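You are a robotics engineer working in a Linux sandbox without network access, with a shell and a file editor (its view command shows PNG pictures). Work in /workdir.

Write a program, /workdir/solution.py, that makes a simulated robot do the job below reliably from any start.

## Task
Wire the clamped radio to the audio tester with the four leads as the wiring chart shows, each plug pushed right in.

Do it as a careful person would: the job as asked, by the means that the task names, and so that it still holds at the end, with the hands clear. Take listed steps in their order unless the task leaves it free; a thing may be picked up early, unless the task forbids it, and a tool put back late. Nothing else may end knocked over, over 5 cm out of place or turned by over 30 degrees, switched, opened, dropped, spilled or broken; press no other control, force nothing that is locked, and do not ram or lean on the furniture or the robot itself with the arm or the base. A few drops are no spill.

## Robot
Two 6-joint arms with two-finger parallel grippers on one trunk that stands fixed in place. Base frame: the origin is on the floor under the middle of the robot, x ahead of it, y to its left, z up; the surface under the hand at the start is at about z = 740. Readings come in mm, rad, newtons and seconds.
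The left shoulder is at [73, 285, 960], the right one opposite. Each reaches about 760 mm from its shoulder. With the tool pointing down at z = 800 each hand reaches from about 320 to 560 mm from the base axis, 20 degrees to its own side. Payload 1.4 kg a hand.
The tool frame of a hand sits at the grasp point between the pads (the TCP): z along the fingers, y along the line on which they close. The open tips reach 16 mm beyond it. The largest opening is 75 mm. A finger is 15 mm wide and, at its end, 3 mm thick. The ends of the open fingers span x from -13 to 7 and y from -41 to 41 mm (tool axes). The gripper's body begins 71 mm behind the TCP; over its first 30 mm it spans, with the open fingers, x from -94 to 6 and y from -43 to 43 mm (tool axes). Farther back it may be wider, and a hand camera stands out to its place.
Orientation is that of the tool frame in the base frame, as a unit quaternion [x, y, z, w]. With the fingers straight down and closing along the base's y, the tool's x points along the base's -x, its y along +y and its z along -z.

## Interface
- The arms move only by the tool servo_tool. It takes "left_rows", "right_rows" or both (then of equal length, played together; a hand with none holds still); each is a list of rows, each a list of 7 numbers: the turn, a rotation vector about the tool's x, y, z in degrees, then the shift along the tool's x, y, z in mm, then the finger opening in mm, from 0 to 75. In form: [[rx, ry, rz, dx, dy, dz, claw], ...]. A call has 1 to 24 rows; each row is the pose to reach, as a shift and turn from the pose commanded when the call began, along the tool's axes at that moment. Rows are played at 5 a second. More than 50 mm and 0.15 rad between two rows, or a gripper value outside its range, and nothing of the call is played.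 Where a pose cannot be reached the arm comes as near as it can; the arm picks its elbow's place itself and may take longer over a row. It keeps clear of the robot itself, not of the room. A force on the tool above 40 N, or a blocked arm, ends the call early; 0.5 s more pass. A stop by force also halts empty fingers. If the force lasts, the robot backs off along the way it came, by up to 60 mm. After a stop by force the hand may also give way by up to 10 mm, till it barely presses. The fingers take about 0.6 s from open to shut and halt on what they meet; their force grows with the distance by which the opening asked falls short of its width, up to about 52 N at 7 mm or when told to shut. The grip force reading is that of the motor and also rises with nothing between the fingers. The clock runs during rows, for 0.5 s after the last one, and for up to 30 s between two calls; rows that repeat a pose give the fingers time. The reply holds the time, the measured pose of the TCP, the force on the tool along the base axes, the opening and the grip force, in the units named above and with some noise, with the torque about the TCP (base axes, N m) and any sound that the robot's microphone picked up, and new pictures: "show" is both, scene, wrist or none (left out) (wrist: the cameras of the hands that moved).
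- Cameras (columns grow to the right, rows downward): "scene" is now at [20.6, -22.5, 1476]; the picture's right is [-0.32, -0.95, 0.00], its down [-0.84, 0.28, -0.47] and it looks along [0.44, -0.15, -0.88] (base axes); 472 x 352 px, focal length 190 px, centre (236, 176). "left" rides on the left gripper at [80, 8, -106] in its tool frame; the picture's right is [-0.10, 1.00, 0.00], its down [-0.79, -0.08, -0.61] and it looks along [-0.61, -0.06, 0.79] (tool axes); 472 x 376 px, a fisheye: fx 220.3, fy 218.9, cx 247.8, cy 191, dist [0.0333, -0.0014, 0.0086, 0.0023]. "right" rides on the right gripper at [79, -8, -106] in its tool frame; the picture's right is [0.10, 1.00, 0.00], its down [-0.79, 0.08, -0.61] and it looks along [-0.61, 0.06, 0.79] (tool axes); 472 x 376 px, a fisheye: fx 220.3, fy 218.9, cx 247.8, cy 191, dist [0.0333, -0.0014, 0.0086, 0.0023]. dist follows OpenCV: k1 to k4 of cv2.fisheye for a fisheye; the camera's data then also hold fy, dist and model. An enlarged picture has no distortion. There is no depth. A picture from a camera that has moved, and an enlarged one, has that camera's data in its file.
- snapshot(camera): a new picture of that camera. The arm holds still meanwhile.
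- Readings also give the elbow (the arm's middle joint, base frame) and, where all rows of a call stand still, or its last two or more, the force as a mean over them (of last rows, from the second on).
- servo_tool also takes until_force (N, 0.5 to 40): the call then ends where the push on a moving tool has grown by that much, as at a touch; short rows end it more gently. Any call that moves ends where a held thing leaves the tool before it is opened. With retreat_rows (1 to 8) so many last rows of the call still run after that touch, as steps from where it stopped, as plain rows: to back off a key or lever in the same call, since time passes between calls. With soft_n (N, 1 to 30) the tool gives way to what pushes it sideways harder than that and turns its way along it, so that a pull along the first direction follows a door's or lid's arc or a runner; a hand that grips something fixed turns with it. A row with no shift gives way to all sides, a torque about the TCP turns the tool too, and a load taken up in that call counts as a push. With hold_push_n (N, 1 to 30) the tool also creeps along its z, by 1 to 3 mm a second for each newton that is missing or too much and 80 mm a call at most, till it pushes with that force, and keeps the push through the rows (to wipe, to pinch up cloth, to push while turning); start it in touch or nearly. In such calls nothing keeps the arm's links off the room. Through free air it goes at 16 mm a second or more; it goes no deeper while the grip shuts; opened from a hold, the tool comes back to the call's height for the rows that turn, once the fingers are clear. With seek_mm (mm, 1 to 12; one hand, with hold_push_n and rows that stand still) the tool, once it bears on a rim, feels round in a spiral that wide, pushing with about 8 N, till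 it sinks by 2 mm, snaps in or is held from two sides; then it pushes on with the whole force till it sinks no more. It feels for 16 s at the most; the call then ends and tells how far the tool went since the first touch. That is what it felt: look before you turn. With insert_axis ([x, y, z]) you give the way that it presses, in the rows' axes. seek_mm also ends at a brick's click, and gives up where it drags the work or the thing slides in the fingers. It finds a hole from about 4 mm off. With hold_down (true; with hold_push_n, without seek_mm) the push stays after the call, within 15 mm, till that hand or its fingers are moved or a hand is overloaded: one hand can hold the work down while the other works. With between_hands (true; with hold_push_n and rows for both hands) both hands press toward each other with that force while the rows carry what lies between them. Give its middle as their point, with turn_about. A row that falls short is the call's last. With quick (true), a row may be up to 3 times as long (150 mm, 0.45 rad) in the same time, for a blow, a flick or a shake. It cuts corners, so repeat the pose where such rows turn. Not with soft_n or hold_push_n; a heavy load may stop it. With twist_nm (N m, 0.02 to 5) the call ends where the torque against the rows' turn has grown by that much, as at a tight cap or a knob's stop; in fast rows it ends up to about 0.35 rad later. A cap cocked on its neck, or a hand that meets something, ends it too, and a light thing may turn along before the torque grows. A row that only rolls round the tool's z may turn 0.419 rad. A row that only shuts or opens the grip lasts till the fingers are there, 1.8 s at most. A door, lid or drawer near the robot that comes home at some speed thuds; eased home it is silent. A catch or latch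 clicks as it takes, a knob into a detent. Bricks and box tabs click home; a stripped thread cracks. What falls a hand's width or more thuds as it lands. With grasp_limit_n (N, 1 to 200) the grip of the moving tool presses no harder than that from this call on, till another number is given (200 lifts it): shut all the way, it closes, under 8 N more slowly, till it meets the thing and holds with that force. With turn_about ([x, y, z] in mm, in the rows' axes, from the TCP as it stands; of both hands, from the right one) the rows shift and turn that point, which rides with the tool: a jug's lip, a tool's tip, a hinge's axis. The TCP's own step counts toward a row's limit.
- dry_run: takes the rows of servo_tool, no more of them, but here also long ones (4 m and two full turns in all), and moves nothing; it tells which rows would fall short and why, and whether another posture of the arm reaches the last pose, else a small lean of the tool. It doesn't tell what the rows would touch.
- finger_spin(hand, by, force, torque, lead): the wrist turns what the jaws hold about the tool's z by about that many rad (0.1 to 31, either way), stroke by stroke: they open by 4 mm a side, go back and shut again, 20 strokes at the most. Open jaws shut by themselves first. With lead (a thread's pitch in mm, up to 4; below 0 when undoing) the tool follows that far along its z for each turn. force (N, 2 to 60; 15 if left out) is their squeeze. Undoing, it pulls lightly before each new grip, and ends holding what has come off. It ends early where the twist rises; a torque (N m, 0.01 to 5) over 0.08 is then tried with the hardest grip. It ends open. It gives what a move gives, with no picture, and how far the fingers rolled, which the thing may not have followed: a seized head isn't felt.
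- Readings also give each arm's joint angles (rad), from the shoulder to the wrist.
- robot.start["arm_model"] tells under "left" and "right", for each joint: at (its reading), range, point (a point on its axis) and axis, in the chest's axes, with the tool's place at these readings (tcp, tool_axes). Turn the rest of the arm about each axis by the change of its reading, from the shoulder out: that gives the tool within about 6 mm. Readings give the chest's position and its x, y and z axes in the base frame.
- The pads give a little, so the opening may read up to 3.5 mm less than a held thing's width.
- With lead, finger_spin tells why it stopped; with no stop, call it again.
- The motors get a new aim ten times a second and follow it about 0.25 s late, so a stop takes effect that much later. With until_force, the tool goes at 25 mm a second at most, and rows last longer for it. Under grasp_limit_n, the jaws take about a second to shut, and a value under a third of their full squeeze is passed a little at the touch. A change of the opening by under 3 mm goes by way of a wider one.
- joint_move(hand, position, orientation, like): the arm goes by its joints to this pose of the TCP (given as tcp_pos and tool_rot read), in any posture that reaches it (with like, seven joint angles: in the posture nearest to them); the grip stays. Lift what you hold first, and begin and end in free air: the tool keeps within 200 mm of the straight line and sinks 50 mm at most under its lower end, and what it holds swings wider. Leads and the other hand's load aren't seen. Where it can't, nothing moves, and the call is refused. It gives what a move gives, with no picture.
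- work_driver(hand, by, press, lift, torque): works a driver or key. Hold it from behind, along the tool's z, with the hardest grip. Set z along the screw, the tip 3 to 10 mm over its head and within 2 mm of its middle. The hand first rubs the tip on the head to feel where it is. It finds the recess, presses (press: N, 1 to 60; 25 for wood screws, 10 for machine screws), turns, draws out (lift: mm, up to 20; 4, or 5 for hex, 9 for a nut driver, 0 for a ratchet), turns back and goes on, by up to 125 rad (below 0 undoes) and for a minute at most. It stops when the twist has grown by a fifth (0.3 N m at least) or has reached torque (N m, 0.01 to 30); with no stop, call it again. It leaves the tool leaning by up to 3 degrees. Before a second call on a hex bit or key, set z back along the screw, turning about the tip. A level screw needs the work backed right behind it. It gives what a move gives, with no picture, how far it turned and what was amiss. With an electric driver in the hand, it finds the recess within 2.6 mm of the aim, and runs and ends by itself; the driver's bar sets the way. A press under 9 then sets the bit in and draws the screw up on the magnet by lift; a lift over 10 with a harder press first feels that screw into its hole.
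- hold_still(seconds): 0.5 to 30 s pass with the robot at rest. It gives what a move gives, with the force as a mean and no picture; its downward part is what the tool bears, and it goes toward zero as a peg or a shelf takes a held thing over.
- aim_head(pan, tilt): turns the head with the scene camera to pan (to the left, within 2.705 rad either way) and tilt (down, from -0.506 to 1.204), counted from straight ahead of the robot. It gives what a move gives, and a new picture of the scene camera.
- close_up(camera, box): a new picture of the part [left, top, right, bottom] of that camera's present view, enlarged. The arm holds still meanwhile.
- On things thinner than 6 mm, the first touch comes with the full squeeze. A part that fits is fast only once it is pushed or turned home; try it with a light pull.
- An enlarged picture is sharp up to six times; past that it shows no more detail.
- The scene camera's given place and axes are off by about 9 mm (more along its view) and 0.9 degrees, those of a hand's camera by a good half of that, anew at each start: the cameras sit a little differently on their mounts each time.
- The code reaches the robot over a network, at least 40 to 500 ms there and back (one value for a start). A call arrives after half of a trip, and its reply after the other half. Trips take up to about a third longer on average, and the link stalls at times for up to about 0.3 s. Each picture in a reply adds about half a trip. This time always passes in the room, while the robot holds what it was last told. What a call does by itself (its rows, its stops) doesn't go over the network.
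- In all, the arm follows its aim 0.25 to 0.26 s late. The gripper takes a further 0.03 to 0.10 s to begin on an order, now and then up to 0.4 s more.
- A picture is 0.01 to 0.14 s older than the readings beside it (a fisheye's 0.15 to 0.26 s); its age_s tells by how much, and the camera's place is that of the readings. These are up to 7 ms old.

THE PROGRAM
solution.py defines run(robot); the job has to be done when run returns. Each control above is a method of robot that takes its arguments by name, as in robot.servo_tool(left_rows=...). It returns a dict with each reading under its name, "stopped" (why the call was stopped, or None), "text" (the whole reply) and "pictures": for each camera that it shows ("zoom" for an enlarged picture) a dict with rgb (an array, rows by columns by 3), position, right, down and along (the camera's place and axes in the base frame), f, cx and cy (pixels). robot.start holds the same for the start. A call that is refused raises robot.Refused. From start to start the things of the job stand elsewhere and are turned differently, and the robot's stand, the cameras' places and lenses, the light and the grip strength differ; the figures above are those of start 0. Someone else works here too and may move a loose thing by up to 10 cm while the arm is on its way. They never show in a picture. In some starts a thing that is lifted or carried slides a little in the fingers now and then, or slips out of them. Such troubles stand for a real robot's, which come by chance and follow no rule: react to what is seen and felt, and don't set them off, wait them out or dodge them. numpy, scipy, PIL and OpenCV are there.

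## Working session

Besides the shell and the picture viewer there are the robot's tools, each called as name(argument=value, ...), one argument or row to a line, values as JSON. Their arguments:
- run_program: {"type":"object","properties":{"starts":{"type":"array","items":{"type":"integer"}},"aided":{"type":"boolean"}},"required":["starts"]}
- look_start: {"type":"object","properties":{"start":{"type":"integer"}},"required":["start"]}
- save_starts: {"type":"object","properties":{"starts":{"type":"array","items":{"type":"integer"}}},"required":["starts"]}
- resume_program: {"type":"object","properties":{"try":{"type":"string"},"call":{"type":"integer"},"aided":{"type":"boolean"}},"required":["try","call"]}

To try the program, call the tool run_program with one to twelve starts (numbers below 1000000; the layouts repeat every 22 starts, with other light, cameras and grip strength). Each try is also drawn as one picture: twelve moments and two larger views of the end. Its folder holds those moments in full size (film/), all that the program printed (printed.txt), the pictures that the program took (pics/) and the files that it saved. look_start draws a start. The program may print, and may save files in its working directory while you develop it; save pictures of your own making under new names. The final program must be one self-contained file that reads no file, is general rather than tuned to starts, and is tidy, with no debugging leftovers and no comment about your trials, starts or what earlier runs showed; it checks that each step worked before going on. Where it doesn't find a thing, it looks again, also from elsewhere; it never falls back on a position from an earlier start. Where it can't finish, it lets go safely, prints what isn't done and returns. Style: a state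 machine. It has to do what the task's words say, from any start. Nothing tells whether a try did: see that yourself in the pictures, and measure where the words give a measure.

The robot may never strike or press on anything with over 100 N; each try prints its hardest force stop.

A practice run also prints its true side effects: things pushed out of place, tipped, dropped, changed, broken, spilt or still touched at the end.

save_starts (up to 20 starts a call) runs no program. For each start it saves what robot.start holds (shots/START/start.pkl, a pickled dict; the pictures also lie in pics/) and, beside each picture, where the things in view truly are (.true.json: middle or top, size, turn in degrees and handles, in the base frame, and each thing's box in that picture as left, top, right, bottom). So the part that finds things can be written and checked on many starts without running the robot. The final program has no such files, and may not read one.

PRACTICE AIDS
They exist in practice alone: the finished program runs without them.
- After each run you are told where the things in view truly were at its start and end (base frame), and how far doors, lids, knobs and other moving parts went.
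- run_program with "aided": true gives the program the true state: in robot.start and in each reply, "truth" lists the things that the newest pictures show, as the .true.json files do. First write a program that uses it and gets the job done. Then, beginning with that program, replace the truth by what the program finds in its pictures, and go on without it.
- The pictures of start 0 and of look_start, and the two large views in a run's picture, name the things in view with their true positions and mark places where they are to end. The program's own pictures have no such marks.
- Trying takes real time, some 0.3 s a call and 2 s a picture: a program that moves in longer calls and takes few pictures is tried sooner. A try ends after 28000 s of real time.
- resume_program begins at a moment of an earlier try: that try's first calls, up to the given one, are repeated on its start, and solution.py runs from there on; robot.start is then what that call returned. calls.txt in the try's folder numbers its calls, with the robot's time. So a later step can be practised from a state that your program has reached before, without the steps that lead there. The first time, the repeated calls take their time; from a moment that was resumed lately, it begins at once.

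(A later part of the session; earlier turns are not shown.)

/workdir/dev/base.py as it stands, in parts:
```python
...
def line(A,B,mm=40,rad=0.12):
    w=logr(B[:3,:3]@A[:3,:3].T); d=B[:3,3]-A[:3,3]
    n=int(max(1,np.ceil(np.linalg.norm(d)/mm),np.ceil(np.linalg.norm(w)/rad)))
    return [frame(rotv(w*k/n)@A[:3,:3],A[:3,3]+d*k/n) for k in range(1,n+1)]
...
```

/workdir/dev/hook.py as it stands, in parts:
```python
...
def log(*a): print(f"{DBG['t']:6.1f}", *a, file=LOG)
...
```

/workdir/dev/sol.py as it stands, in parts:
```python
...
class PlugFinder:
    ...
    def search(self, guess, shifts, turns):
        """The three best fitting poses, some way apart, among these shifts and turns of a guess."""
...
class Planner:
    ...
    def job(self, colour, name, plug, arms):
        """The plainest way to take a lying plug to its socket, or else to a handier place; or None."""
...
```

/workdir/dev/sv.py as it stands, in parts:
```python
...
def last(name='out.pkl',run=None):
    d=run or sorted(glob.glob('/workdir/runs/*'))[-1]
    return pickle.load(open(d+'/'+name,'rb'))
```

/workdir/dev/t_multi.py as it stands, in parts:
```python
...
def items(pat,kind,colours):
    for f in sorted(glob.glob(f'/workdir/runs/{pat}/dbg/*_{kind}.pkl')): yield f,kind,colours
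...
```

```bash
cd /workdir; cat > dev/t_pitch.py <<'E'
import glob,re,sys,numpy as np
rows={}
for d in sorted(sum((glob.glob(f'runs/{b}_start*') for b in sys.argv[1:]),[])):
    L=open(d+'/log.txt').read().splitlines(); job=None; last=None; first=False
    for i,l in enumerate(L):
        if 'JOB' in l and 'tug' not in l and 'None' not in l:
            m=re.search(r'JOB (\w+) (\w+) -> (\w+).*lean (\d+) roll (-?\d+)',l); job=m.groups(); first=True
            t=re.search(r'tilt (\d+)',l); lay=int(t.group(1)) if t else 90
        m=re.search(r'\[(\d+)\] miss \[(.*?)\] tilt \[(.*?)\] true (\S+) (\S+) (\S+) yaw (\S+) tilt (\S+)',l)
        if m: last=m
        if l.endswith('ENTER') and last and first:
            first=False
            miss=np.array(last.group(2).split(),float); tilt=np.array(last.group(3).split(),float)
            true=90-float(last.group(8)); z=float(last.group(6))
            n={'black':45,'red':25}.get(job[0],29)
            tipz=z-n*np.sin(np.radians(true))-785.7
            nxt=[x for x in L[i+1:i+6] if x.endswith('PUSH') or x.endswith('BACK_OFF')]
            rows.setdefault(job[0],[]).append((d[5:],last.group(1),job[1],job[2],job[3],job[4],lay,true-tilt[1],tipz-miss[2],nxt[0].split()[-1] if nxt else '?'))
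for c,r in rows.items():
    a=np.array([x[7:9] for x in r]); print(c,len(r),'pitch err mean %.1f sd %.1f  tip z err mean %.1f sd %.1f'%(a[:,0].mean(),a[:,0].std(),a[:,1].mean(),a[:,1].std()),'miss',sum(x[-1]!='PUSH' for x in r))
for x in sorted(rows['black'],key=lambda x:(x[2],x[7])): print(*x[:7],'%.1f %.1f'%x[7:9],x[9])
E
python3 dev/t_pitch.py 029 030 031
```

```text
white 72 pitch err mean -2.2 sd 1.3  tip z err mean 0.5 sd 0.7 miss 3
yellow 73 pitch err mean -2.8 sd 1.4  tip z err mean 0.5 sd 0.8 miss 0
red 72 pitch err mean -2.0 sd 1.6  tip z err mean 0.9 sd 0.7 miss 3
black 78 pitch err mean 0.2 sd 2.0  tip z err mean -0.1 sd 1.1 miss 22
031_start331 117 left radio 35 7 90 -3.4 1.9 PUSH
030_start308 80 left radio 30 0 90 -2.8 2.0 PUSH
029_start306 83 left radio 35 -7 90 -1.9 1.3 BACK_OFF
030_start309 101 left radio 35 0 90 -1.8 -0.3 BACK_OFF
030_start319 101 left radio 30 0 90 -1.6 1.1 PUSH
031_start320 116 left radio 30 -7 90 -1.4 0.8 PUSH
030_start309 120 left radio 35 7 90 -1.2 -0.5 PUSH
031_start323 80 left radio 20 21 90 -1.1 0.2 PUSH
031_start331 98 left radio 35 0 90 -1.1 -0.8 BACK_OFF
029_start302 97 left radio 30 0 90 -1.0 1.3 PUSH
030_start314 87 left radio 35 0 90 -1.0 -3.6 BACK_OFF
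031_start324 84 left radio 35 0 90 -1.0 -1.1 PUSH
031_start325 94 left radio 25 0 90 -0.9 1.2 PUSH
030_start315 89 left radio 35 0 90 -0.8 -0.1 BACK_OFF
029_start303 75 left radio 35 0 90 -0.4 -0.1 PUSH
031_start333 108 left radio 35 21 90 -0.4 0.2 PUSH
029_start311 88 left radio 35 14 90 -0.2 0.5 PUSH
029_start300 109 left radio 20 0 90 -0.1 -0.7 BACK_OFF
030_start310 91 left radio 35 0 90 0.0 -0.1 PUSH
030_start313 90 left radio 35 0 90 0.0 -1.5 BACK_OFF
030_start316 89 left radio 30 0 90 0.0 -0.2 PUSH
031_start330 87 left radio 35 0 90 0.0 -0.8 BACK_OFF
029_start169 80 left radio 35 0 90 0.1 -1.2 PUSH
031_start328 99 left radio 35 -7 90 0.1 -1.2 BACK_OFF
029_start170 82 left radio 35 0 90 0.2 -0.6 PUSH
031_start322 102 left radio 35 0 90 0.3 -1.4 PUSH
030_start321 92 left radio 35 0 90 0.8 -0.1 BACK_OFF
029_start307 86 left radio 35 -21 90 2.0 -1.1 PUSH
030_start317 99 left radio 35 0 90 2.2 0.4 PUSH
031_start327 82 left radio 35 0 90 2.8 -0.6 BACK_OFF
029_start301 83 left radio 35 0 90 3.6 -0.9 PUSH
029_start163 89 left radio 35 -14 90 4.1 -1.6 PUSH
029_start305 80 left radio 35 7 90 4.1 -0.4 PUSH
031_start327 103 left radio 35 0 90 4.1 -0.9 BACK_OFF
031_start322 120 right tester 20 14 90 -8.7 4.3 PUSH
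031_start320 130 right tester 35 21 90 -2.9 -0.1 BACK_OFF
029_start302 108 right tester 35 0 90 -1.7 0.6 PUSH
030_start313 109 right tester 35 -7 90 -1.3 0.3 BACK_OFF
031_start327 174 right tester 35 0 90 -1.2 0.1 PUSH
030_start309 133 right tester 20 0 90 -1.1 0.8 PUSH
031_start329 106 right radio 35 0 90 -1.1 0.1 PUSH
029_start304 74 right radio 35 0 90 -1.0 -0.9 PUSH
031_start326 80 right radio 35 0 90 -1.0 0.7 PUSH
030_start318 89 right radio 35 0 90 -0.9 -0.5 PUSH
029_start304 85 right tester 35 -14 90 -0.8 0.2 PUSH
030_start314 112 right tester 35 0 91 -0.7 0.5 PUSH
030_start318 102 right tester 35 0 90 -0.7 -0.3 BACK_OFF
031_start324 95 right tester 25 0 90 -0.7 0.8 PUSH
029_start311 110 right tester 25 0 90 -0.1 -0.7 PUSH
029_start170 95 right tester 35 7 90 -0.1 -0.1 PUSH
029_start306 103 right tester 35 0 86 -0.1 -0.9 PUSH
030_start321 114 right tester 25 0 90 0.0 -0.1 PUSH
031_start323 97 right tester 35 21 90 0.0 -1.5 PUSH
031_start325 105 right tester 35 0 90 0.0 -0.9 PUSH
031_start331 131 right tester 20 7 90 0.0 0.6 PUSH
029_start163 105 right tester 25 0 90 0.1 -0.3 PUSH
029_start169 102 right tester 30 0 88 0.1 0.5 PUSH
029_start303 86 right tester 35 -14 90 0.1 -1.4 BACK_OFF
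030_start312 103 right tester 35 0 90 0.1 -0.3 PUSH
030_start315 108 right tester 35 0 90 0.1 -0.5 PUSH
031_start326 91 right tester 35 -14 90 0.1 0.4 BACK_OFF
029_start305 99 right tester 35 14 90 0.2 -0.2 BACK_OFF
030_start308 107 right tester 25 0 79 0.2 -0.7 PUSH
030_start310 106 right tester 20 0 90 0.2 -0.2 PUSH
030_start312 86 right radio 30 -21 90 0.2 0.4 PUSH
029_start300 128 right tester 25 0 90 0.3 0.9 PUSH
029_start301 94 right tester 20 -7 90 0.9 -0.6 PUSH
031_start330 161 right tester 20 -14 90 1.1 0.7 PUSH
031_start329 119 right tester 25 0 90 1.7 1.6 PUSH
029_start307 105 right tester 25 0 90 2.1 0.0 PUSH
031_start333 127 right tester 30 0 87 2.2 1.4 PUSH
030_start317 116 right tester 20 -7 90 2.3 1.2 PUSH
031_start330 140 right tester 35 0 98 2.7 -2.1 BACK_OFF
030_start316 104 right tester 35 -14 90 3.0 -0.3 PUSH
030_start319 116 right tester 35 0 90 3.2 -0.5 BACK_OFF
031_start328 122 right tester 35 0 87 3.3 -1.4 BACK_OFF
031_start329 165 right tester 35 7 90 3.5 -0.7 PUSH
031_start330 112 right tester 25 0 81 5.8 -3.6 BACK_OFF
```

```bash
cd /workdir; cat dev/parts/40_plug.py; cat dev/t_bias.py | head -60
```

```text
# ---------------------------------------------------------------- fingers and plugs, seen from a hand

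def finger_bodies(tool, gap):
    """Both fingers as convex pieces."""
    return [place(tool, (piece + [0, gap / 2, 0]) * [1, side, 1])
            for side in (1, -1) for piece in (FINGER[:8], FINGER[4:])]


def camera_offset(view, tool, gap):
    """How far the hand's camera truly lies from its given place (tool axes), judged by the fingertips, or None."""
    maps = colour_maps(view.image, view.mat)
    dark = (view.image.max(2) < 0.75 * view.mat[1]) & (maps["mat"] < 0.5)
    labels = cv2.connectedComponents(cv2.morphologyEx(dark.astype(np.uint8), cv2.MORPH_OPEN, disc(2)))[1]
    rows, sums = [], []
    for side in (1, -1):
        tip = (FINGER_TIP + [0, gap / 2, 0]) * [1, side, 1]
        end, root = view.project(place(tool, [tip, tip + [0, 2 * side, -18]]))
        near = np.zeros(labels.shape, np.uint8)
        cv2.circle(near, tuple(int(v) for v in root), int(1.2 * norm(end - root)), 1, -1)
        finger = np.argwhere(labels == np.bincount(labels[(near > 0) & (labels > 0)], minlength=1).argmax())[:, ::-1]
        finger = finger[norm(finger - end, axis=1) < 1.5 * norm(end - root)]
        if len(finger) < 100:
            return None
        forward = finger @ unit(end - root)
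        ray = view.ray(finger[forward > forward.max() - 3].mean(0)) @ tool[:3, :3]
        rows.append(np.eye(3) - np.outer(ray, ray))
        sums.append(rows[-1] @ (tip - place(inv(tool), view.origin)))
    offset = np.linalg.lstsq(np.vstack(rows), np.concatenate(sums), rcond=None)[0]
    return offset if norm(offset) < 26 and norm(np.vstack(rows) @ offset - np.concatenate(sums)) < 1.5 else None


def silhouette(core, rounding, eye):
    """Points about 1 mm apart on the outline of a convex body seen from `eye`, and the outward directions there.

    The body is the hull of the points `core`, grown by `rounding`."""
    plane = np.linalg.svd(eye[None])[2][1:].T * norm(eye)
    hull = core[cv2.convexHull((unit(core - eye) @ plane).astype(np.float32), returnPoints=False)[:, 0]]
    points, outward = [], []
    for a, b in zip(hull, np.roll(hull, -1, 0)):
        normal = unit(np.cross(b - a, a - eye))
        normal *= np.sign(normal @ (a - core.mean(0)))
        count = int(norm((unit(b - eye) - unit(a - eye)) @ plane)) + 1
        points.extend(np.linspace(a, b, count) + normal * rounding)
        outward.extend([normal] * count)
    return np.array(points), np.array(outward)


def sight_gap(points, line, eye):
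    """How far points appear from the nearest point of a line, seen from `eye`."""
    return norm(unit(points - eye)[:, None] - unit(line - eye), axis=2).min(1) * norm(eye)


class PlugFinder:
    """Finds a plug of one colour in a picture by its colour and its outline."""
    HIDDEN = 0.4                # what a point counts that another lead covers

    def __init__(self, view, colour):
        self.view, self.colour = view, colour
        maps = colour_maps(view.image, view.mat, 0.45)
        self.fill = self.skin = maps[colour].astype(np.float32)
        r, g, b = np.moveaxis(np.log(view.image + 8), -1, 0)
        grey = np.minimum(r + b - 2 * g, 0)
        self.inner = {"red": r - g, "yellow": (r + g) / 2 - b, "white": grey + np.minimum(r, b),
                      "black": grey - np.minimum(np.maximum(r, g), np.float32(np.log(view.mat[1] + 8)))}[colour]
        self.spill = self.fill * np.float32(0.6 if colour in ("red", "yellow") else 0)
        if colour == "black":
            self.skin = np.maximum(self.fill, maps["grey"]).astype(np.float32)
        self.bare = (maps["mat"] * (1 - self.skin) * (colour != "black")).astype(np.float32)
        maps = colour_maps(view.image, view.mat)
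        others = {"red": ("yellow", "white"), "yellow": ("red", "white")}.get(colour, ("red", "yellow"))
        leads = (sum(maps[other] for other in others) > 0.7).astype(np.uint8)
        self.covered = cv2.dilate(cv2.morphologyEx(leads, cv2.MORPH_OPEN, disc(4)), disc(2))

    def outline(self, T):
        """Points on the plug's outline, and the outward directions there, in its frame.

        The glossy black body mirrors the mat where it is seen edge-on, so its long pin stands in for those parts."""
        eye = place(inv(T), self.view.origin)
        core = corners(*zip(PLUG_ROUNDING - PLUG_HALF, PLUG_HALF - PLUG_ROUNDING))
        points, outward = silhouette(core, PLUG_ROUNDING - GLINT[self.colour], eye)
        clear = sight_gap(points, np.linspace([-18, 0, 0], [-45, 0, -4], 12), eye) > 3
        if self.colour == "black":
            facing = np.sign(points) * unit(eye)
            clear &= ~((facing[:, :2] > 0) & (facing[:, :2] < 0.45) & (np.abs(points[:, :2]) > PLUG_HALF[:2] - 1.5)
                       & (points[:, 2:] < 4)).any(1)
            axis = np.linspace([PLUG_HALF[0], 0, 0], [PLUG_HALF[0] + PIN_LENGTH["black"] - PIN_SHEEN, 0, 0], 20)
            ring = 1.2 * np.array([[0, np.cos(a), np.sin(a)] for a in np.arange(0, 6.2, np.pi / 4)])
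            pin, away = silhouette(np.vstack([axis[0] + ring, axis[-1] + ring]), PIN_SHEEN, eye)
            ahead = eye[0] + (pin[:, 0] - eye[0]) * (eye[2] - PLUG_HALF[2]) / (eye[2] - pin[:, 2]) > PLUG_HALF[0] + 1
            clear &= (sight_gap(points, axis, eye) > 3) | (ahead.sum() < 3)
            return np.vstack([points[clear], pin[ahead]]), np.vstack([outward[clear], away[ahead]])
        return points[clear], outward[clear]

    def scores(self, T, shifts, margin):
        """How well the plug fits at the pose T moved by each of these shifts, from 0 to 1."""
        points, outward = (part[::2] for part in self.outline(T))
        body = corners([-10, -3, 4], [-4, 0, 4], [3])
        inside, outside, middle = (self.view.project(place(T, ring) + (shifts @ T[:3, :3].T)[:, None])
                                   for ring in (points - margin * outward, points + margin * outward, body))
        edge = ramp(pick(self.inner, inside) - pick(self.inner, outside), 0.03, 0.3)
        edge = edge * pick(self.skin, inside) * (1 - pick(self.spill, outside)) - pick(self.bare, inside)
        edge = np.where(pick(self.covered, inside) | pick(self.covered, outside), self.HIDDEN, edge)
        fill = np.where(pick(self.covered, middle), self.HIDDEN, pick(self.fill, middle))
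        return (0.7 * edge.mean(1) + 0.3 * fill.mean(1)) * self.view.sees(place(T, shifts), 10)

    def search(self, guess, shifts, turns):
        """The three best fitting poses, some way apart, among these shifts and turns of a guess."""
        scores = np.array([self.scores(guess @ pose(rotation=turn(vector)), shifts @ turn(vector), 1.5) - 0.1 * norm(vector)
                           for vector in turns])
        best = scores.max(0) - 0.001 * norm(shifts, axis=1)
        for _ in range(3):
            k = best.argmax()
            best[norm(shifts - shifts[k], axis=1) < 3.5] = -np.inf
            yield guess @ pose(shifts[k], turn(turns[scores[:, k].argmax()]))

    def fit(self, T, prior, spread):
        """The pose refined on the outline, and how well it fits, from 0 to 1."""
        for reach in (2.5, 1.8, 1.2, 0.8):
            points, outward = self.outline(T)
            misfit, _ = outline_misfit(self.view, T, points, outward, reach, self.covered, self.inner)
            T = settle(T, [(misfit, 0.2 + 0.25 * reach)], prior, spread)
        hidden = pick(self.covered, self.view.project(place(T, points))).sum()
        share = ((np.abs(misfit(T)) < 0.5).sum() + self.HIDDEN * hidden) / len(points)
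        return T, (share + self.scores(T, np.zeros((1, 3)), 1.2)[0]) / 2

    def has_cable(self, T):
        """Whether the cable leaves the end that the pose takes for the rear."""
        strips = (place(T, corners(way * np.arange(22, 32, 2), range(-4, 5), [0])).reshape(5, 9, 3) for way in (-1, 1))
        rear, front = (pick(self.fill, self.view.project(strip)).max(1).mean() for strip in strips)
        return rear > 0.5 or rear > front

    def best(self, trials, least):
        """The best pose from these trials, each the arguments of a fit, or None. A later one must be clearly better."""
        best, bar = None, least
        for trial in trials:
            T, fitness = self.fit(*trial)
            best, bar = (T, fitness + 0.06) if fitness > bar else (best, max(bar, least + 0.06))
            if bar > 0.86:
                break
        return best

    def lying(self, guess, radius):
        """Trials for a lying plug: as far off as guessed, then nearer (a stretched arm sags), then up on one edge."""
        steps, turns = np.arange(-radius, radius + 1, 2.0), corners([0], [0], np.radians(np.arange(-24, 25, 8)))
        shifts, sure = corners(steps, steps, [0]), radius < 20
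        spread = np.array([4, 6, 4, 0.04, 0.03, 0.1] if sure else [10, 10, 8, 0.06, 0.06, 0.2])
        first = next(self.search(guess, shifts, turns))
        yield first, guess if sure else first, spread
        depths = np.outer([-8, 0, 8, 16, 24, 32], unit(place(inv(guess), self.view.origin)))
        for T in self.search(guess, (shifts + depths[:, None]).reshape(-1, 3), turns):
            yield T, T, spread
        for roll in (0.5, -0.5):
            T = first @ pose(rotation=turn([roll, 0, 0]))
            yield T, T, np.r_[spread[:3], 0.2, spread[4:]]

    def on_bench(self, guess, radius):
        """A lying plug within `radius` of a guess: its pose, or None."""
        return self.best(self.lying(guess, radius), 0.6 if radius < 20 else 0.54)

    def in_hand(self, guess):
        """A plug between the fingers, or None. It may have slid in them, but keeps the pitch that it was gripped at."""
        across = np.cross(unit(place(inv(guess), self.view.origin) * [1, 0, 1]), [0, 1, 0])
        starts = self.search(guess, np.outer(np.arange(-8, 8.1, 0.5), across), np.zeros((1, 3)))
        return self.best(((T, T, [2, 0.2, 2, 0.003, 0.006, 0.003]) for T in starts), 0.42)
import re,glob,sys,numpy as np
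PIN={"red":10,"yellow":14,"white":14,"black":30}
rows=[]
for f in sorted(sum((glob.glob(f'runs/{r}_*/log.txt') for r in sys.argv[1:]),[])):
    cur=None
    for l in open(f):
        m=re.search(r'JOB (\w+) (\w+) -> (\w+).*lean (-?\d+) roll (-?\d+)',l)
        if m: cur=dict(f=f.split('/')[1],c=m[1],arm=m[2],lean=int(m[4]),roll=int(m[5]),hands=[],t=l[:6]); continue
        if cur is None: continue
        m=re.search(r' hand  q ([\d.]+) ([\d.]+) .*\] \[ *(-?[\d.]+) +(-?[\d.]+) *\] true',l)
        if m: cur['hands'].append([float(x) for x in m.groups()])
        m=re.search(r'miss \[ *(-?[\d.]+) +(-?[\d.]+) +(-?[\d.]+) *\]',l)
        if m: cur['miss']=[float(x) for x in m.groups()]
        if 'RELEASE' in l and len(cur['hands'])==1: rows.append(cur); cur=None
A=np.array([[*r['hands'][0],r['miss'][0]-PIN[r['c']],r['miss'][1],r['miss'][2],r['lean']] for r in rows])
for c in PIN:
    k=np.array([r['c']==c for r in rows]); B=A[k]
    print(c,len(B),'share %.2f'%B[:,0].mean(),'dx %.2f+-%.2f'%(B[:,2].mean(),B[:,2].std()),'bias x %.2f+-%.2f y %.2f+-%.2f z %.2f+-%.2f'%tuple(v for j in (4,5,6) for v in (B[:,j].mean(),B[:,j].std())),'slope',np.polyfit(B[:,2],B[:,4],1).round(2))
for lo,hi in ((0,.45),(.45,.6),(.6,.75),(.75,1.01)):
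    B=A[(A[:,0]>=lo)&(A[:,0]<hi)]
    if len(B)>2: print('share',lo,hi,len(B),'dx %.2f+-%.2f bias %.2f+-%.2f'%(B[:,2].mean(),B[:,2].std(),B[:,4].mean(),B[:,4].std()),'slope',np.polyfit(B[:,2],B[:,4],1).round(2))
for lean in sorted(set(A[:,7])):
    B=A[A[:,7]==lean]; print('lean',lean,len(B),'share %.2f dx %.2f+-%.2f bias %.2f+-%.2f z %.2f+-%.2f'%(B[:,0].mean(),B[:,2].mean(),B[:,2].std(),B[:,4].mean(),B[:,4].std(),B[:,6].mean(),B[:,6].std()))
```

```bash
cd /workdir; grep -n -B12 -A14 "seek_mm" runs/012_start12/solution.py | head -80; ls runs/012_start12; (cat runs/012_start12/log.txt 2>/dev/null || cat runs/012_start12/printed.txt) | cut -c1-260 | tail -40
```

```text
3-def run(robot):
4-    R=Arm(robot,'right'); R.g=0; P=[]
5-    def true():
6-        p=R.snap(); ts=[t for t in p['truth'] if t['name']=='white plug']
7-        t=min(ts,key=lambda t:np.linalg.norm(np.array(t['centre'])-R.M[:3,3])); print('   true',{k:v for k,v in t.items() if k not in('box','name','size')}); return np.array(t['centre']),p
8-    def look():
9-        c,p=true(); z=zoom(robot,'right',p,(R.M@np.c_[box([-40,20],[-30,30],[10]),np.ones(4)].T).T[:,:3]); P.extend([p,z])
10-    goal=np.array([517-27-10,-137,784.])
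11-    for k in range(3):
12-        c,p=true(); R.go(shift(R.C,goal-c)); R.rep('servo')
13-    look()
14-    ax=R.M[:3,:3].T@[1,0,0]
15:    R.play([R.C]*4,hold_push_n=15,seek_mm=6,insert_axis=[float(a) for a in ax]); R.rep('seek'); print(R.r['text'][:900]); look()
16-    R.play([R.C]*6,hold_push_n=25,insert_axis=[float(a) for a in ax]); R.rep('push'); print(R.r['text'][:900]); look()
17-    R.play([R.C]*2,26); R.rep('open'); look()
18-    R.go(shift(R.C,[-25,0,45])); R.rep('back'); look()
19-    pickle.dump(P,open('out.pkl','wb'))
calls.txt
film
film.png
out.pkl
pics
printed.txt
solution.py
right_mean force: [-11.11, -1.38, 0.79]
right_wrist_torque: [-0.03, 0.14, 0.05]
right_finger_gap: 14.1
right_grasp_force: 58.1
right_joint angles: [0.358, 0.815, 0.0, 1.426, 0.7, 1.648, 0.29]
right_elbow: [258.8, -225.9, 1141.0]
right joints allow a turn about the tool's z of: [1.745, -2.443]
the right tool went since the first touch: [4.2, 0.3, 5.1]
chest position: [-0.3, 0.1, 960.0]
chest axes: [[1.0, 0.0, 0.0003], [0.0, 1.0, 0.0], [-0.0003,
   true {'centre': [477.0, -139.0, 782.0], 'yaw': -87.0, 'tilt': 71, 'foot_top_z': [766.0, 798.0]}
push     t 42.7 p [ 480.3 -144.3  791.8] dp [0. 0. 0.] dR [0. 0. 0.] F [-21.5, -0.4, 5.8] gap 14.1 58.0 None
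t: 42.7
left_tcp_pos: [311.4, 363.9, 982.2]
left_tool_rot: [0.0, 1.0, 0.003, -0.005]
left_force: [0.2, 1.1, 0.7]
left_mean force: [-0.04, 0.18, 0.08]
left_wrist_torque: [-0.01, -0.04, 0.01]
left_finger_gap: 75.0
left_grasp_force: 0.1
left_joint angles: [-0.208, 0.122, 0.0, 1.689, 1.339, 1.58, -0.208]
left_elbow: [111.1, 310.8, 1222.3]
right_tcp_pos: [480.3, -144.3, 791.8]
right_tool_rot: [-0.03, 0.998, -0.013, 0.06]
right_force: [-21.5, -0.4, 5.8]
right_mean force: [-21.96, -0.85, 5.75]
right_wrist_torque: [-0.14, -0.58, -0.18]
right_finger_gap: 14.1
right_grasp_force: 58.0
right_joint angles: [0.349, 0.908, 0.0, 1.257, 0.873, 1.632, 0.286]
right_elbow: [274.0, -222.2, 1123.1]
right joints allow a turn about the tool's z of: [1.745, -2.269]
chest position: [-0.5, 0.2, 960.0]
chest axes: [[1.0, 0.0, 0.0005], [0.0, 1.0, -0.0001], [-0.0005, 0.0001, 1.0]]
head pan, tilt: [-0.367, 1.093]
   true {'centre': [474.0, -140.0, 781.0], 'yaw': -88.0, 'tilt': 66, 'foot_top_z': [763.0, 799.0]}
open     t 44.1 p [ 480.4 -139.2  792.3] dp [0.1 5.1 0.5] dR [ 1.1  0.  -0. ] F [-20.5, 2.0, 6.2] gap 25.8 0.1 None
   true {'centre': [475.0, -131.0, 753.0], 'yaw': -78.0, 'tilt': 86, 'foot_top_z': [742.0, 763.0]}
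back     t 45.5 p [ 491.2 -145.6  808.7] dp [ 35.9  -1.3 -28.1] dR [ 1.3 -9.5 -1.5] F [-2.8, 3.8, -1.1] gap 26.1 0.0 None
   true {'centre': [475.0, -131.0, 753.0], 'yaw': -78.0, 'tilt': 86, 'foot_top_z': [742.0, 763.0]}
```

```bash
cd /workdir; cat > dev/t_cap.py <<'E'
import glob,re,sys,numpy as np,cv2
SEARCH = ((0, 0), (0, 1.8), (0, -1.8), (0, 0), (1.8, 0), (-1.8, 0), (0, 0), (0, 3.4), (0, -3.4))
R=[]
for d in sorted(sum((glob.glob(f'runs/{b}_start*') for b in sys.argv[1:]),[])):
    L=open(d+'/log.txt').read().splitlines(); job=None; last=None; att={}; misses={}
    for i,l in enumerate(L):
        if 'JOB' in l and 'tug' not in l and 'None' not in l:
            m=re.search(r'JOB (\w+) (\w+) -> (\w+).*lean (\d+) roll (-?\d+)',l); job=m.groups(); end=(job[0],job[2])
        m=re.search(r'\[(\d+)\] miss \[(.*?)\] tilt \[(.*?)\] true (\S+) (\S+) (\S+) yaw (\S+) tilt (\S+)',l)
        if m: last=m
        if l.endswith('BACK_OFF'): misses[end]=misses.get(end,0)+1
        if l.endswith('ENTER') and last:
            nxt=[x for x in L[i+1:i+7] if x.endswith('PUSH') or x.endswith('BACK_OFF')]
            aft=[re.search(r'miss \[(.*?)\]',x) for x in L[i+1:i+5]]; aft=[np.array(a.group(1).split(),float) for a in aft if a]
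            att.setdefault(end,[]).append((last,SEARCH[misses.get(end,0)%9],bool(nxt) and nxt[0].endswith('PUSH'),job,aft[0] if aft else np.zeros(3)))
        if l.endswith('RELEASE'):
            ys=float(last.group(5))
            for m,aside,ok,j,aft in att.pop(end,[]):
                miss=np.array(m.group(2).split(),float); yaw=(float(m.group(7))+45)%90-45; true=90-float(m.group(8))
                if abs(yaw)>6: yaw=0
                n={'black':45,'red':25}.get(j[0],29)
                tip=np.array([float(m.group(5))-ys+n*np.sin(np.radians(yaw)),float(m.group(6))-n*np.sin(np.radians(true))-785.7])
                R.append((j[0],j[1],ok,*miss,*aside,*tip,*aft,d))
for arm in ('left','right'):
    for ok in (True,False):
        A=np.array([r[3:13] for r in R if r[0]=='black' and r[1]==arm and r[2]==ok])
        goal=A[:,5:7]+A[:,3:5]-A[:,1:3]
        print(arm,ok,len(A),'gap %.1f'%A[:,0].mean(),'est before',A[:,1:3].mean(0).round(1),A[:,1:3].std(0).round(1),'aim',A[:,3:5].mean(0).round(1),'true goal',goal.mean(0).round(1),goal.std(0).round(1),'after',A[:,7:].mean(0).round(1),A[:,7:].std(0).round(1))
im=np.full((500,1000,3),255,np.uint8)
for k,arm in enumerate(('left','right')):
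    for t in range(-6,7): cv2.line(im,(250+500*k+40*t,0),(250+500*k+40*t,500),(230,)*3 if t else (0,)*3); cv2.line(im,(500*k,250+40*t),(500*k+490,250+40*t),(230,)*3 if t else (0,)*3)
    for r in R:
        if r[0]=='black' and r[1]==arm:
            g=np.array(r[8:10])+np.array(r[6:8])-0.5*np.array(r[4:6])-0.5*np.array(r[6:8])
            cv2.circle(im,(int(250+500*k-40*g[0]),int(250-40*g[1])),5,(0,160,0) if r[2] else (0,0,255),-1)
cv2.imwrite('tmp/a.png',im)
E
python3 dev/t_cap.py 025 029 030 031
```

```text
left True 43 gap -6.2 est before [-0.3  0.8] [1.  1.2] aim [-0.   0.4] true goal [0.5 0.4] [0.6 1.2] after [12.6 -0.4  0.2] [1.1 0.5 0.7]
left False 20 gap -6.1 est before [0.3 0.1] [0.8 1.2] aim [0.1 0. ] true goal [ 1.  -0.7] [1.1 1.3] after [ 2.5  0.3 -3.5] [1.4 1.6 3.1]
right True 60 gap -6.1 est before [0.1 1.1] [0.9 1. ] aim [0.  0.4] true goal [-0.2  0.5] [0.7 1.6] after [12.3  0.2 -0.1] [1.6 0.4 0.7]
right False 18 gap -6.1 est before [-0.2 -0.1] [1.3 1. ] aim [ 0.  -0.1] true goal [-0.9 -0.6] [1.8 1.9] after [ 3.  -0.2 -3.2] [2.2 1.5 2.8]
```

View /workdir/tmp/a.png

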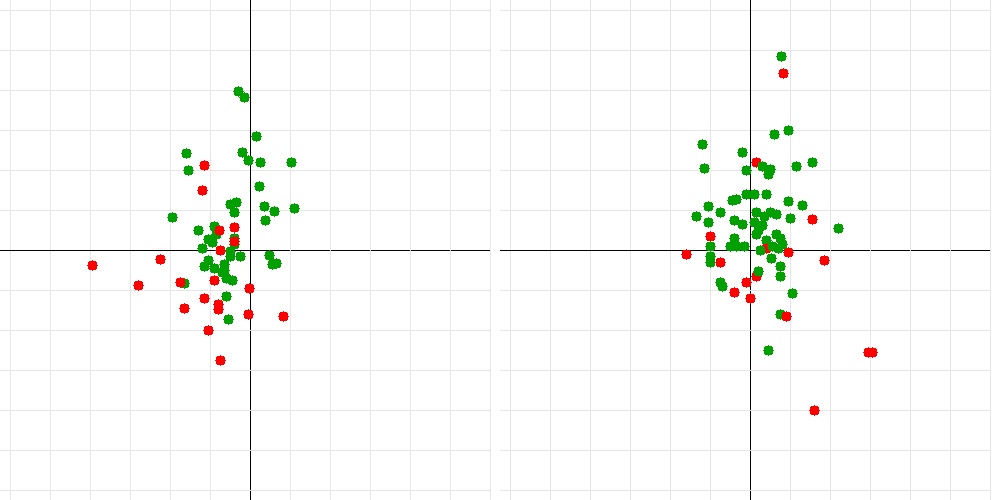

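```bash
cd /workdir; cat > dev/t_jam.py <<'E'
import glob,re,sys,numpy as np
R=[]
for d in sorted(sum((glob.glob(f'runs/{b}_start*') for b in sys.argv[1:]),[])):
    L=open(d+'/log.txt').read().splitlines(); cur=None; last=None
    for l in L:
        if 'JOB' in l and 'tug' not in l and 'None' not in l:
            job=re.search(r'JOB (\w+) (\w+) -> (\w+).*lean (\d+) roll (-?\d+)',l).groups()
        m=re.search(r'\[(\d+)\] miss \[(.*?)\] tilt \[(.*?)\] true (\S+) (\S+) (\S+) yaw (\S+) tilt (\S+)',l)
        if m:
            last=(float(m.group(2).split()[0]),float(m.group(3).split()[1]),90-int(m.group(8)))
            if cur is not None: cur['seq'].append(last); cur['txt']+=' %.0f/%.1f/%d'%last
        if l.endswith('PUSH'): cur=dict(d=d[5:],job=job,before=last,seq=[],txt='%.0f/%.1f/%d |'%last,snap=None)
        if cur is not None:
            if 'heard snap' in l and cur['snap'] is None: cur['snap']=len(cur['seq']); cur['txt']+=' *'
            if 'blocked' in l: cur['txt']+=' B'+re.search(r'row (\d+)',l).group(1)
            if l.endswith('RELEASE') or l.endswith('BACK_OFF'): cur['end']=l.split()[-1]; R.append(cur); cur=None
for c in ('red','yellow','white','black'):
    A=[r for r in R if r['job'][0]==c]
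    print(c,len(A),'first',sum(r['snap']==0 for r in A),'second',sum(r['snap']==1 for r in A),'third',sum(r['snap']==2 for r in A),'none',sum(r['snap'] is None for r in A))
B=[r for r in R if r['job'][0]=='black']
for t in range(-6,9):
    A=[r for r in B if r['before'][2]==t]
    if A: print('true nose-down',t,len(A),'first',sum(r['snap']==0 for r in A),'later',sum(r['snap'] in (1,2) for r in A),'none',sum(r['snap'] is None for r in A))
for r in R:
    if r['snap']!=0: print(r['d'],*r['job'],r['txt'],r['end'])
E
python3 dev/t_jam.py 029 030 031
```

```text
red 72 first 72 second 0 third 0 none 0
yellow 75 first 47 second 25 third 0 none 3
white 76 first 57 second 14 third 1 none 4
black 79 first 53 second 14 third 5 none 7
true nose-down -2 5 first 0 later 5 none 0
true nose-down -1 12 first 9 later 3 none 0
true nose-down 0 38 first 38 later 0 none 0
true nose-down 1 6 first 6 later 0 none 0
true nose-down 2 2 first 0 later 2 none 0
true nose-down 3 6 first 0 later 4 none 2
true nose-down 4 5 first 0 later 3 none 2
true nose-down 5 3 first 0 later 1 none 2
true nose-down 6 1 first 0 later 0 none 1
029_start163 yellow right radio 35 0 2/0.2/-4 | 9/0.8/-3 * 13/0.1/-2 RELEASE
029_start163 black left radio 35 -14 12/0.6/4 | 18/2.0/5 * 33/-0.5/1 RELEASE
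029_start170 white right radio 25 0 4/0.1/-4 | 11/0.5/-4 * B12 14/1.8/-1 15/-1.2/-4 RELEASE
029_start170 yellow right radio 25 0 5/-0.2/-4 | 12/-0.1/-3 * B13 16/1.2/-1 16/-0.9/-3 RELEASE
029_start300 white right radio 20 -21 2/-0.0/-3 | 2/1.4/-1 BACK_OFF
029_start300 yellow right radio 35 0 4/0.1/-4 | 9/0.9/-4 * 14/-0.0/-2 RELEASE
029_start301 white right radio 35 0 4/-0.0/-4 | 10/0.6/-3 * 13/0.2/-4 RELEASE
029_start301 black left radio 35 0 13/0.4/4 | 19/1.9/5 * 33/-1.2/2 RELEASE
029_start302 white right radio 25 0 2/0.3/-4 | 8/0.7/-4 * B13 13/1.6/-2 13/-0.6/-4 RELEASE
029_start302 yellow right tester 25 0 4/0.1/-4 | 10/0.3/-3 * B10 14/2.9/0 14/-0.2/-3 RELEASE
029_start302 yellow right radio 25 0 3/-0.1/-4 | 10/0.3/-3 * B13 14/1.4/-2 14/-0.8/-4 RELEASE
029_start303 yellow right radio 35 -7 4/0.3/-4 | 10/0.1/-4 * 14/-0.8/-4 RELEASE
029_start304 yellow right radio 30 0 5/-0.0/-4 | 11/0.5/-3 * B12 15/1.8/-2 15/-0.9/-4 RELEASE
029_start305 white right radio 25 0 4/0.1/-4 | 10/0.6/-3 * 14/0.1/-1 RELEASE
029_start305 black left radio 35 7 13/0.4/5 | 18/1.7/6 22/1.0/5 B10 22/5.5/5 BACK_OFF
029_start305 black left radio 35 7 12/0.3/2 | 20/1.9/3 * 32/-0.4/1 RELEASE
029_start306 yellow right tester 25 0 4/0.2/-3 | 13/-0.1/-3 * B10 13/2.4/-1 14/0.2/-3 RELEASE
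029_start306 black left radio 35 -7 12/0.2/-2 | 25/1.2/-1 * 32/-0.7/0 RELEASE
029_start307 black left radio 35 -21 15/-0.5/2 | 24/1.0/2 * 34/-1.0/1 RELEASE
029_start307 black right tester 25 0 12/0.4/3 | 19/2.2/4 B10 19/4.1/6 B11 20/2.5/4 BACK_OFF
029_start311 yellow right radio 25 0 4/-0.0/-4 | 10/0.5/-3 * 13/-0.4/-3 RELEASE
030_start308 black left radio 30 0 12/0.6/-2 | 28/0.6/-2 * 31/0.1/-1 31/0.4/-1 RELEASE
030_start309 white right tester 20 7 3/0.2/-2 | 3/1.5/0 BACK_OFF
030_start309 white right tester 20 7 3/0.1/-2 | 3/1.6/0 BACK_OFF
030_start309 white right radio 35 0 4/-0.2/-3 | 11/0.5/-3 * 14/0.1/-3 14/0.1/-2 RELEASE
030_start309 yellow right radio 35 0 4/0.2/-3 | 10/0.6/-3 * 13/-0.4/-4 14/-0.2/-3 RELEASE
030_start309 black left radio 35 7 12/0.1/-1 | 29/-0.3/-1 * 31/-0.7/0 31/-0.4/1 RELEASE
030_start310 yellow right radio 30 0 3/-0.2/-5 | 9/0.2/-4 * 14/-0.4/-1 14/-0.2/-1 RELEASE
030_start312 yellow right radio 35 0 3/-0.1/-4 | 9/1.1/-3 * 13/-0.4/-3 13/0.0/-3 RELEASE
030_start313 white right radio 35 0 4/0.1/-3 | 10/0.8/-3 * 14/0.1/-3 14/0.3/-2 RELEASE
030_start313 black left radio 35 0 14/0.1/-1 | 32/-0.4/-1 * 33/-1.1/-1 33/-0.5/1 RELEASE
030_start314 white right tester 25 0 4/0.1/-3 | 11/0.2/-3 * B11 13/2.2/0 14/0.4/-3 RELEASE
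030_start315 yellow right radio 35 -7 3/-0.0/-3 | 11/0.3/-3 * B12 14/1.4/-2 14/-0.8/-4 RELEASE
030_start315 white right radio 30 0 2/-0.0/-4 | 9/1.2/-3 * 13/-0.7/-3 14/-0.5/-2 RELEASE
030_start316 white right radio 40 0 4/-0.4/-3 | 13/-0.4/-3 * 14/-0.8/-3 14/-0.4/-3 RELEASE
030_start316 yellow right radio 30 -7 2/0.2/-4 | 10/0.6/-3 * B13 13/1.8/0 14/-0.4/-2 RELEASE
030_start316 black right tester 35 -14 11/0.5/3 | 19/2.1/3 B10 21/3.6/3 * B13 31/1.7/1 32/-0.8/-1 RELEASE
030_start317 black left radio 35 0 10/0.8/3 | 17/1.6/4 * 30/-0.2/1 30/-0.1/1 RELEASE
030_start317 black right tester 20 -7 11/0.7/3 | 20/1.9/4 B10 20/4.0/4 * B12 32/1.7/1 32/-0.6/-2 RELEASE
030_start318 yellow right radio 35 0 5/0.0/-3 | 12/0.2/-3 * 15/-0.5/-3 15/-0.2/-3 RELEASE
030_start318 black right radio 35 0 12/-0.1/-1 | 28/0.8/-1 * 31/-1.2/-1 31/-0.6/0 RELEASE
030_start319 yellow right radio 30 -21 3/0.3/-4 | 10/0.4/-3 * B12 13/2.6/0 14/-0.3/-2 RELEASE
030_start319 white right radio 30 0 5/0.1/-3 | 14/-0.1/-3 * B13 15/1.5/0 16/-0.9/-2 RELEASE
030_start319 black right tester 35 0 12/0.6/4 | 18/2.1/5 B10 20/4.3/5 * B12 32/3.2/2 33/-1.0/-2 RELEASE
030_start321 white right tester 25 0 5/-0.2/5 | 11/0.5/5 B12 13/2.0/7 * B11 15/2.8/7 16/-0.6/3 RELEASE
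030_start321 yellow left radio 20 0 6/-0.5/-4 | 13/0.1/-3 * 18/-1.1/-1 18/-1.0/0 RELEASE
031_start320 yellow right radio 35 0 2/0.4/3 | 2/2.0/5 BACK_OFF
031_start320 yellow right radio 35 0 2/-0.0/3 | 1/2.3/5 BACK_OFF
031_start320 yellow right radio 35 0 1/0.3/3 | 1/1.6/4 BACK_OFF
031_start320 yellow right radio 35 0 5/0.4/-3 | 11/0.7/-3 * 14/-0.3/-3 15/-0.4/-2 RELEASE
031_start320 black left radio 30 -7 13/0.1/-2 | 29/0.4/-1 * 31/-0.8/-1 32/-0.8/-1 RELEASE
031_start320 black right tester 35 21 11/0.5/-2 | 20/1.5/-1 * B13 30/1.4/2 31/-0.8/-1 RELEASE
031_start322 white right tester 40 7 4/0.1/-1 | 14/-0.4/-1 * 16/-1.0/0 16/-0.8/0 RELEASE
031_start322 yellow left radio 25 0 5/-0.3/-5 | 11/0.0/-4 * 16/-0.8/-2 16/-0.3/-1 RELEASE
031_start322 yellow right tester 20 0 4/0.4/-3 | 13/-0.2/-3 * B10 14/2.0/0 15/-0.0/-2 RELEASE
031_start322 black right tester 20 14 6/1.5/-7 | B11 13/2.9/-1 * B10 28/1.1/1 28/-0.2/-1 28/-0.4/-1 B10 28/-0.1/0 RELEASE
031_start326 white right radio 35 0 4/0.0/-3 | 11/0.4/-3 * B13 14/2.0/-1 14/-0.8/-4 RELEASE
031_start326 yellow right radio 30 0 3/0.1/-4 | 10/0.4/-3 * B12 13/2.4/-1 13/-0.5/-4 RELEASE
031_start327 black left radio 35 0 13/0.9/5 | 17/2.0/6 22/0.7/4 * 33/-1.0/2 34/-1.3/2 RELEASE
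031_start328 white right radio 20 -21 2/0.2/-2 | 4/1.5/0 * 16/-0.7/-1 15/-0.1/0 RELEASE
031_start329 yellow right radio 30 0 3/0.3/-4 | 10/0.6/-4 * B12 13/1.8/-2 13/0.2/-3 RELEASE
031_start329 black right tester 25 0 12/0.6/3 | 20/1.7/3 B10 20/4.1/5 B11 29/1.1/1 BACK_OFF
031_start329 black right tester 25 0 12/0.3/4 | 21/1.2/5 B10 22/3.7/5 B12 24/1.5/3 BACK_OFF
031_start329 black right tester 35 7 12/0.3/4 | 18/1.9/5 B10 20/4.1/5 B12 21/2.6/4 BACK_OFF
031_start330 yellow right radio 35 0 5/0.3/-2 | 12/0.5/-2 * 16/-0.6/-3 16/-0.7/-2 RELEASE
031_start330 black right tester 25 0 15/-0.3/6 | 22/0.9/7 B10 23/3.7/10 B12 25/2.0/8 BACK_OFF
031_start330 black right tester 25 0 19/-0.7/5 | 22/1.1/7 B10 24/3.2/9 B12 25/2.3/8 BACK_OFF
031_start331 white right radio 35 0 3/-0.1/-4 | 11/0.4/-3 * 13/0.1/-4 13/0.2/-3 RELEASE
031_start331 yellow right tester 25 0 3/0.3/-3 | 11/0.0/-3 * B11 13/3.2/0 14/0.1/-3 RELEASE
031_start331 yellow right radio 35 0 4/0.0/-4 | 10/0.6/-3 * 14/-0.3/-3 13/-0.1/-3 RELEASE
031_start331 black left radio 35 7 10/0.5/-2 | 23/1.5/-2 * 29/0.0/-1 29/0.3/-1 RELEASE
031_start333 white right radio 35 0 2/0.1/-2 | 2/1.9/-1 BACK_OFF
031_start333 black right tester 30 0 12/0.8/3 | 20/2.3/4 B10 20/4.1/4 * B13 32/2.7/1 32/-0.7/-2 RELEASE
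```

```bash
cd /workdir; awk '$1>=28 && $1<=80' runs/031_start329/log.txt | cut -c1-170; echo; awk '$1>=465 && $1<=530' runs/031_start325/log.txt | cut -c1-170; for b in 029 030 031; do echo $b "stops in grasp:" $(cat runs/${b}_*/log.txt | grep -c "!! grasp") "until_force hits:" $(cat runs/${b}_*/log.txt | grep -A1 "changed by as" | grep -c "bench "); done; diff dev/parts_030/70_machine.py dev/parts/70_machine.py
```

```text
  28.2 READ_CHART
  28.2 [5] JOB white right -> tester cost 5.2 lean 35 roll 21 at [ 466.7 -430.1] -84 true 473 -431 747 yaw -86 tilt 90
  50.8   [6] bench  q 0.91 0.91 at [ 477.3 -437.2  757.3] -86 rel [  6.2   5.5 -56.1   2.5  -1.5  -1.6]  true 473 -431 747 yaw -86 tilt 90
  53.4   [7] bench  q 0.97 0.95 at [ 473.5 -436.4  756.7] -86 rel [ -2.9  -5.2 -20.3   3.8  -1.1   0.1]  true 473 -431 747 yaw -86 tilt 90
  56.2   [8] bench  q 0.87 0.85 at [ 473.  -435.8  755.2] -85 rel [ -3.5  -6.9 -16.3   3.1   0.3   0.2]  true 473 -431 747 yaw -86 tilt 90
  60.7   sway
  60.7   [9] bench  q 0.89 0.92 at [ 470.  -437.6  759. ] -85 rel [ -0.2  -1.7 -13.8  26.5  -1.9   1.7]  true 469 -431 749 yaw -86 tilt 90
  63.4   [10] bench  q 0.88 0.83 at [ 472.  -436.7  755.6] -86 rel [ -2.   -3.9 -15.3   3.3  -0.4  -1.1]  true 472 -431 747 yaw -86 tilt 90
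  65.6   [11] bench  q 0.89 0.86 at [ 472.4 -436.6  754.9] -86 rel [ -2.1  -4.2 -15.5   3.2   0.3  -0.7]  true 473 -432 747 yaw -86 tilt 90
  67.5   [12] bench  q 0.89 0.84 at [ 473.  -436.9  754.3] -86 rel [ -2.2  -4.  -15.3   3.9   0.3  -0.1]  true 473 -432 747 yaw -86 tilt 90
  69.5   [13] bench  q 0.88 0.86 at [ 473.7 -436.9  753.6] -86 rel [ -2.6  -4.1 -15.2   4.    0.8   0.2]  true 474 -433 747 yaw -86 tilt 90
  69.5 !! grasp Interrupted the fingers do not get down to the plug
  69.5 RECOVER
  78.5 [14] JOB white right -> radio cost 5.9 lean 30 roll -7 at [442.7 -83.6] 90 true 447 -89 747 yaw 95 tilt 90

 465.9 [79] JOB black left -> radio cost 47.8 lean 35 roll 0 at [369.4 151.3] -42 true 377 146 747 yaw -36 tilt 90
 482.7   sway
 482.7   [80] bench  q 0.82 0.83 at [364.9 147.4 747.8] -34 rel [ -2.5  -5.9 -66.1  -2.7  -1.    8.5]  true 377 146 747 yaw -36 tilt 90
 484.5   [81] bench  q 0.84 0.80 at [364.4 147.9 748.1] -33 rel [ -0.6   0.9 -19.   -3.   -1.9   0.4]  true 377 146 747 yaw -36 tilt 90
 486.7   stopped in row 4 (left hand): the force on the tool changed by as much as w
 486.7   [82] bench  q 0.89 0.83 at [364.6 149.2 748.4] -33 rel [ -0.8   1.5 -11.   -3.1  -1.6   0.2]  true 377 146 747 yaw -36 tilt 90
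 489.1   stopped in row 4 (left hand): the force on the tool changed by as much as w
 491.0   sway
 491.0   [83] bench  q 0.89 0.83 at [364.3 148.6 748.4] -33 rel [ -0.6   1.4 -11.1  -2.7  -2.1  -0. ]  true 377 146 747 yaw -36 tilt 90
 493.2   stopped in row 4 (left hand): the force on the tool changed by as much as w
 493.2   [84] bench  q 0.86 0.79 at [365.  149.3 748.2] -33 rel [ -1.4   1.  -11.1  -3.2  -1.6  -0.4]  true 377 146 747 yaw -36 tilt 90
 495.3   stopped in row 4 (left hand): the force on the tool changed by as much as w
 495.3   [85] bench  q 0.87 0.87 at [364.5 150.  748.4] -33 rel [ -2.5   1.  -10.9  -2.9  -1.    0.5]  true 377 146 747 yaw -36 tilt 90
 497.1   [86] bench  q 0.89 0.85 at [364.8 150.3 747.4] -33 rel [ -2.7   0.6 -10.5  -3.   -1.4  -0.2]  true 377 146 747 yaw -36 tilt 90
 497.1 !! grasp Interrupted the fingers do not get down to the plug
 497.1 RECOVER
 503.7 [87] JOB black left -> radio cost 49.0 lean 25 roll 0 at [369.4 151.3] -42 true 377 146 747 yaw -36 tilt 90
 518.5   [88] bench  q 0.84 0.80 at [365.4 147.4 746.4] -33 rel [ -4.6  -5.5 -66.1  -2.2  -0.3   8.9]  true 377 146 747 yaw -36 tilt 90
 520.5   [89] bench  q 0.78 0.77 at [363.6 149.4 747.9] -32 rel [ -0.2   2.2 -18.8  -2.1  -1.5   1.3]  true 377 146 747 yaw -36 tilt 90
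 522.5   [90] bench  q 0.81 0.73 at [365.8 149.8 747. ] -32 rel [ 1.7  2.4 -1.6 -1.8 -2.1 -0.3]  true 377 146 747 yaw -36 tilt 90
 525.7   shut 14.6 12.7
 528.7   gap 14.0
029 stops in grasp: 2 until_force hits: 0
030 stops in grasp: 3 until_force hits: 0
031 stops in grasp: 6 until_force hits: 3
345c345,349
<             arm.go(arm.leading(shifted(level_pose(plug[:3, 3], yaw) @ hold, [0, 0, height])), stride=12)
---
>             target = arm.leading(shifted(level_pose(plug[:3, 3], yaw) @ hold, [0, 0, height]))
>             if height:
>                 arm.go(target, stride=12)
>             else:
>                 arm.go(target, stride=5, until_force=18)
```

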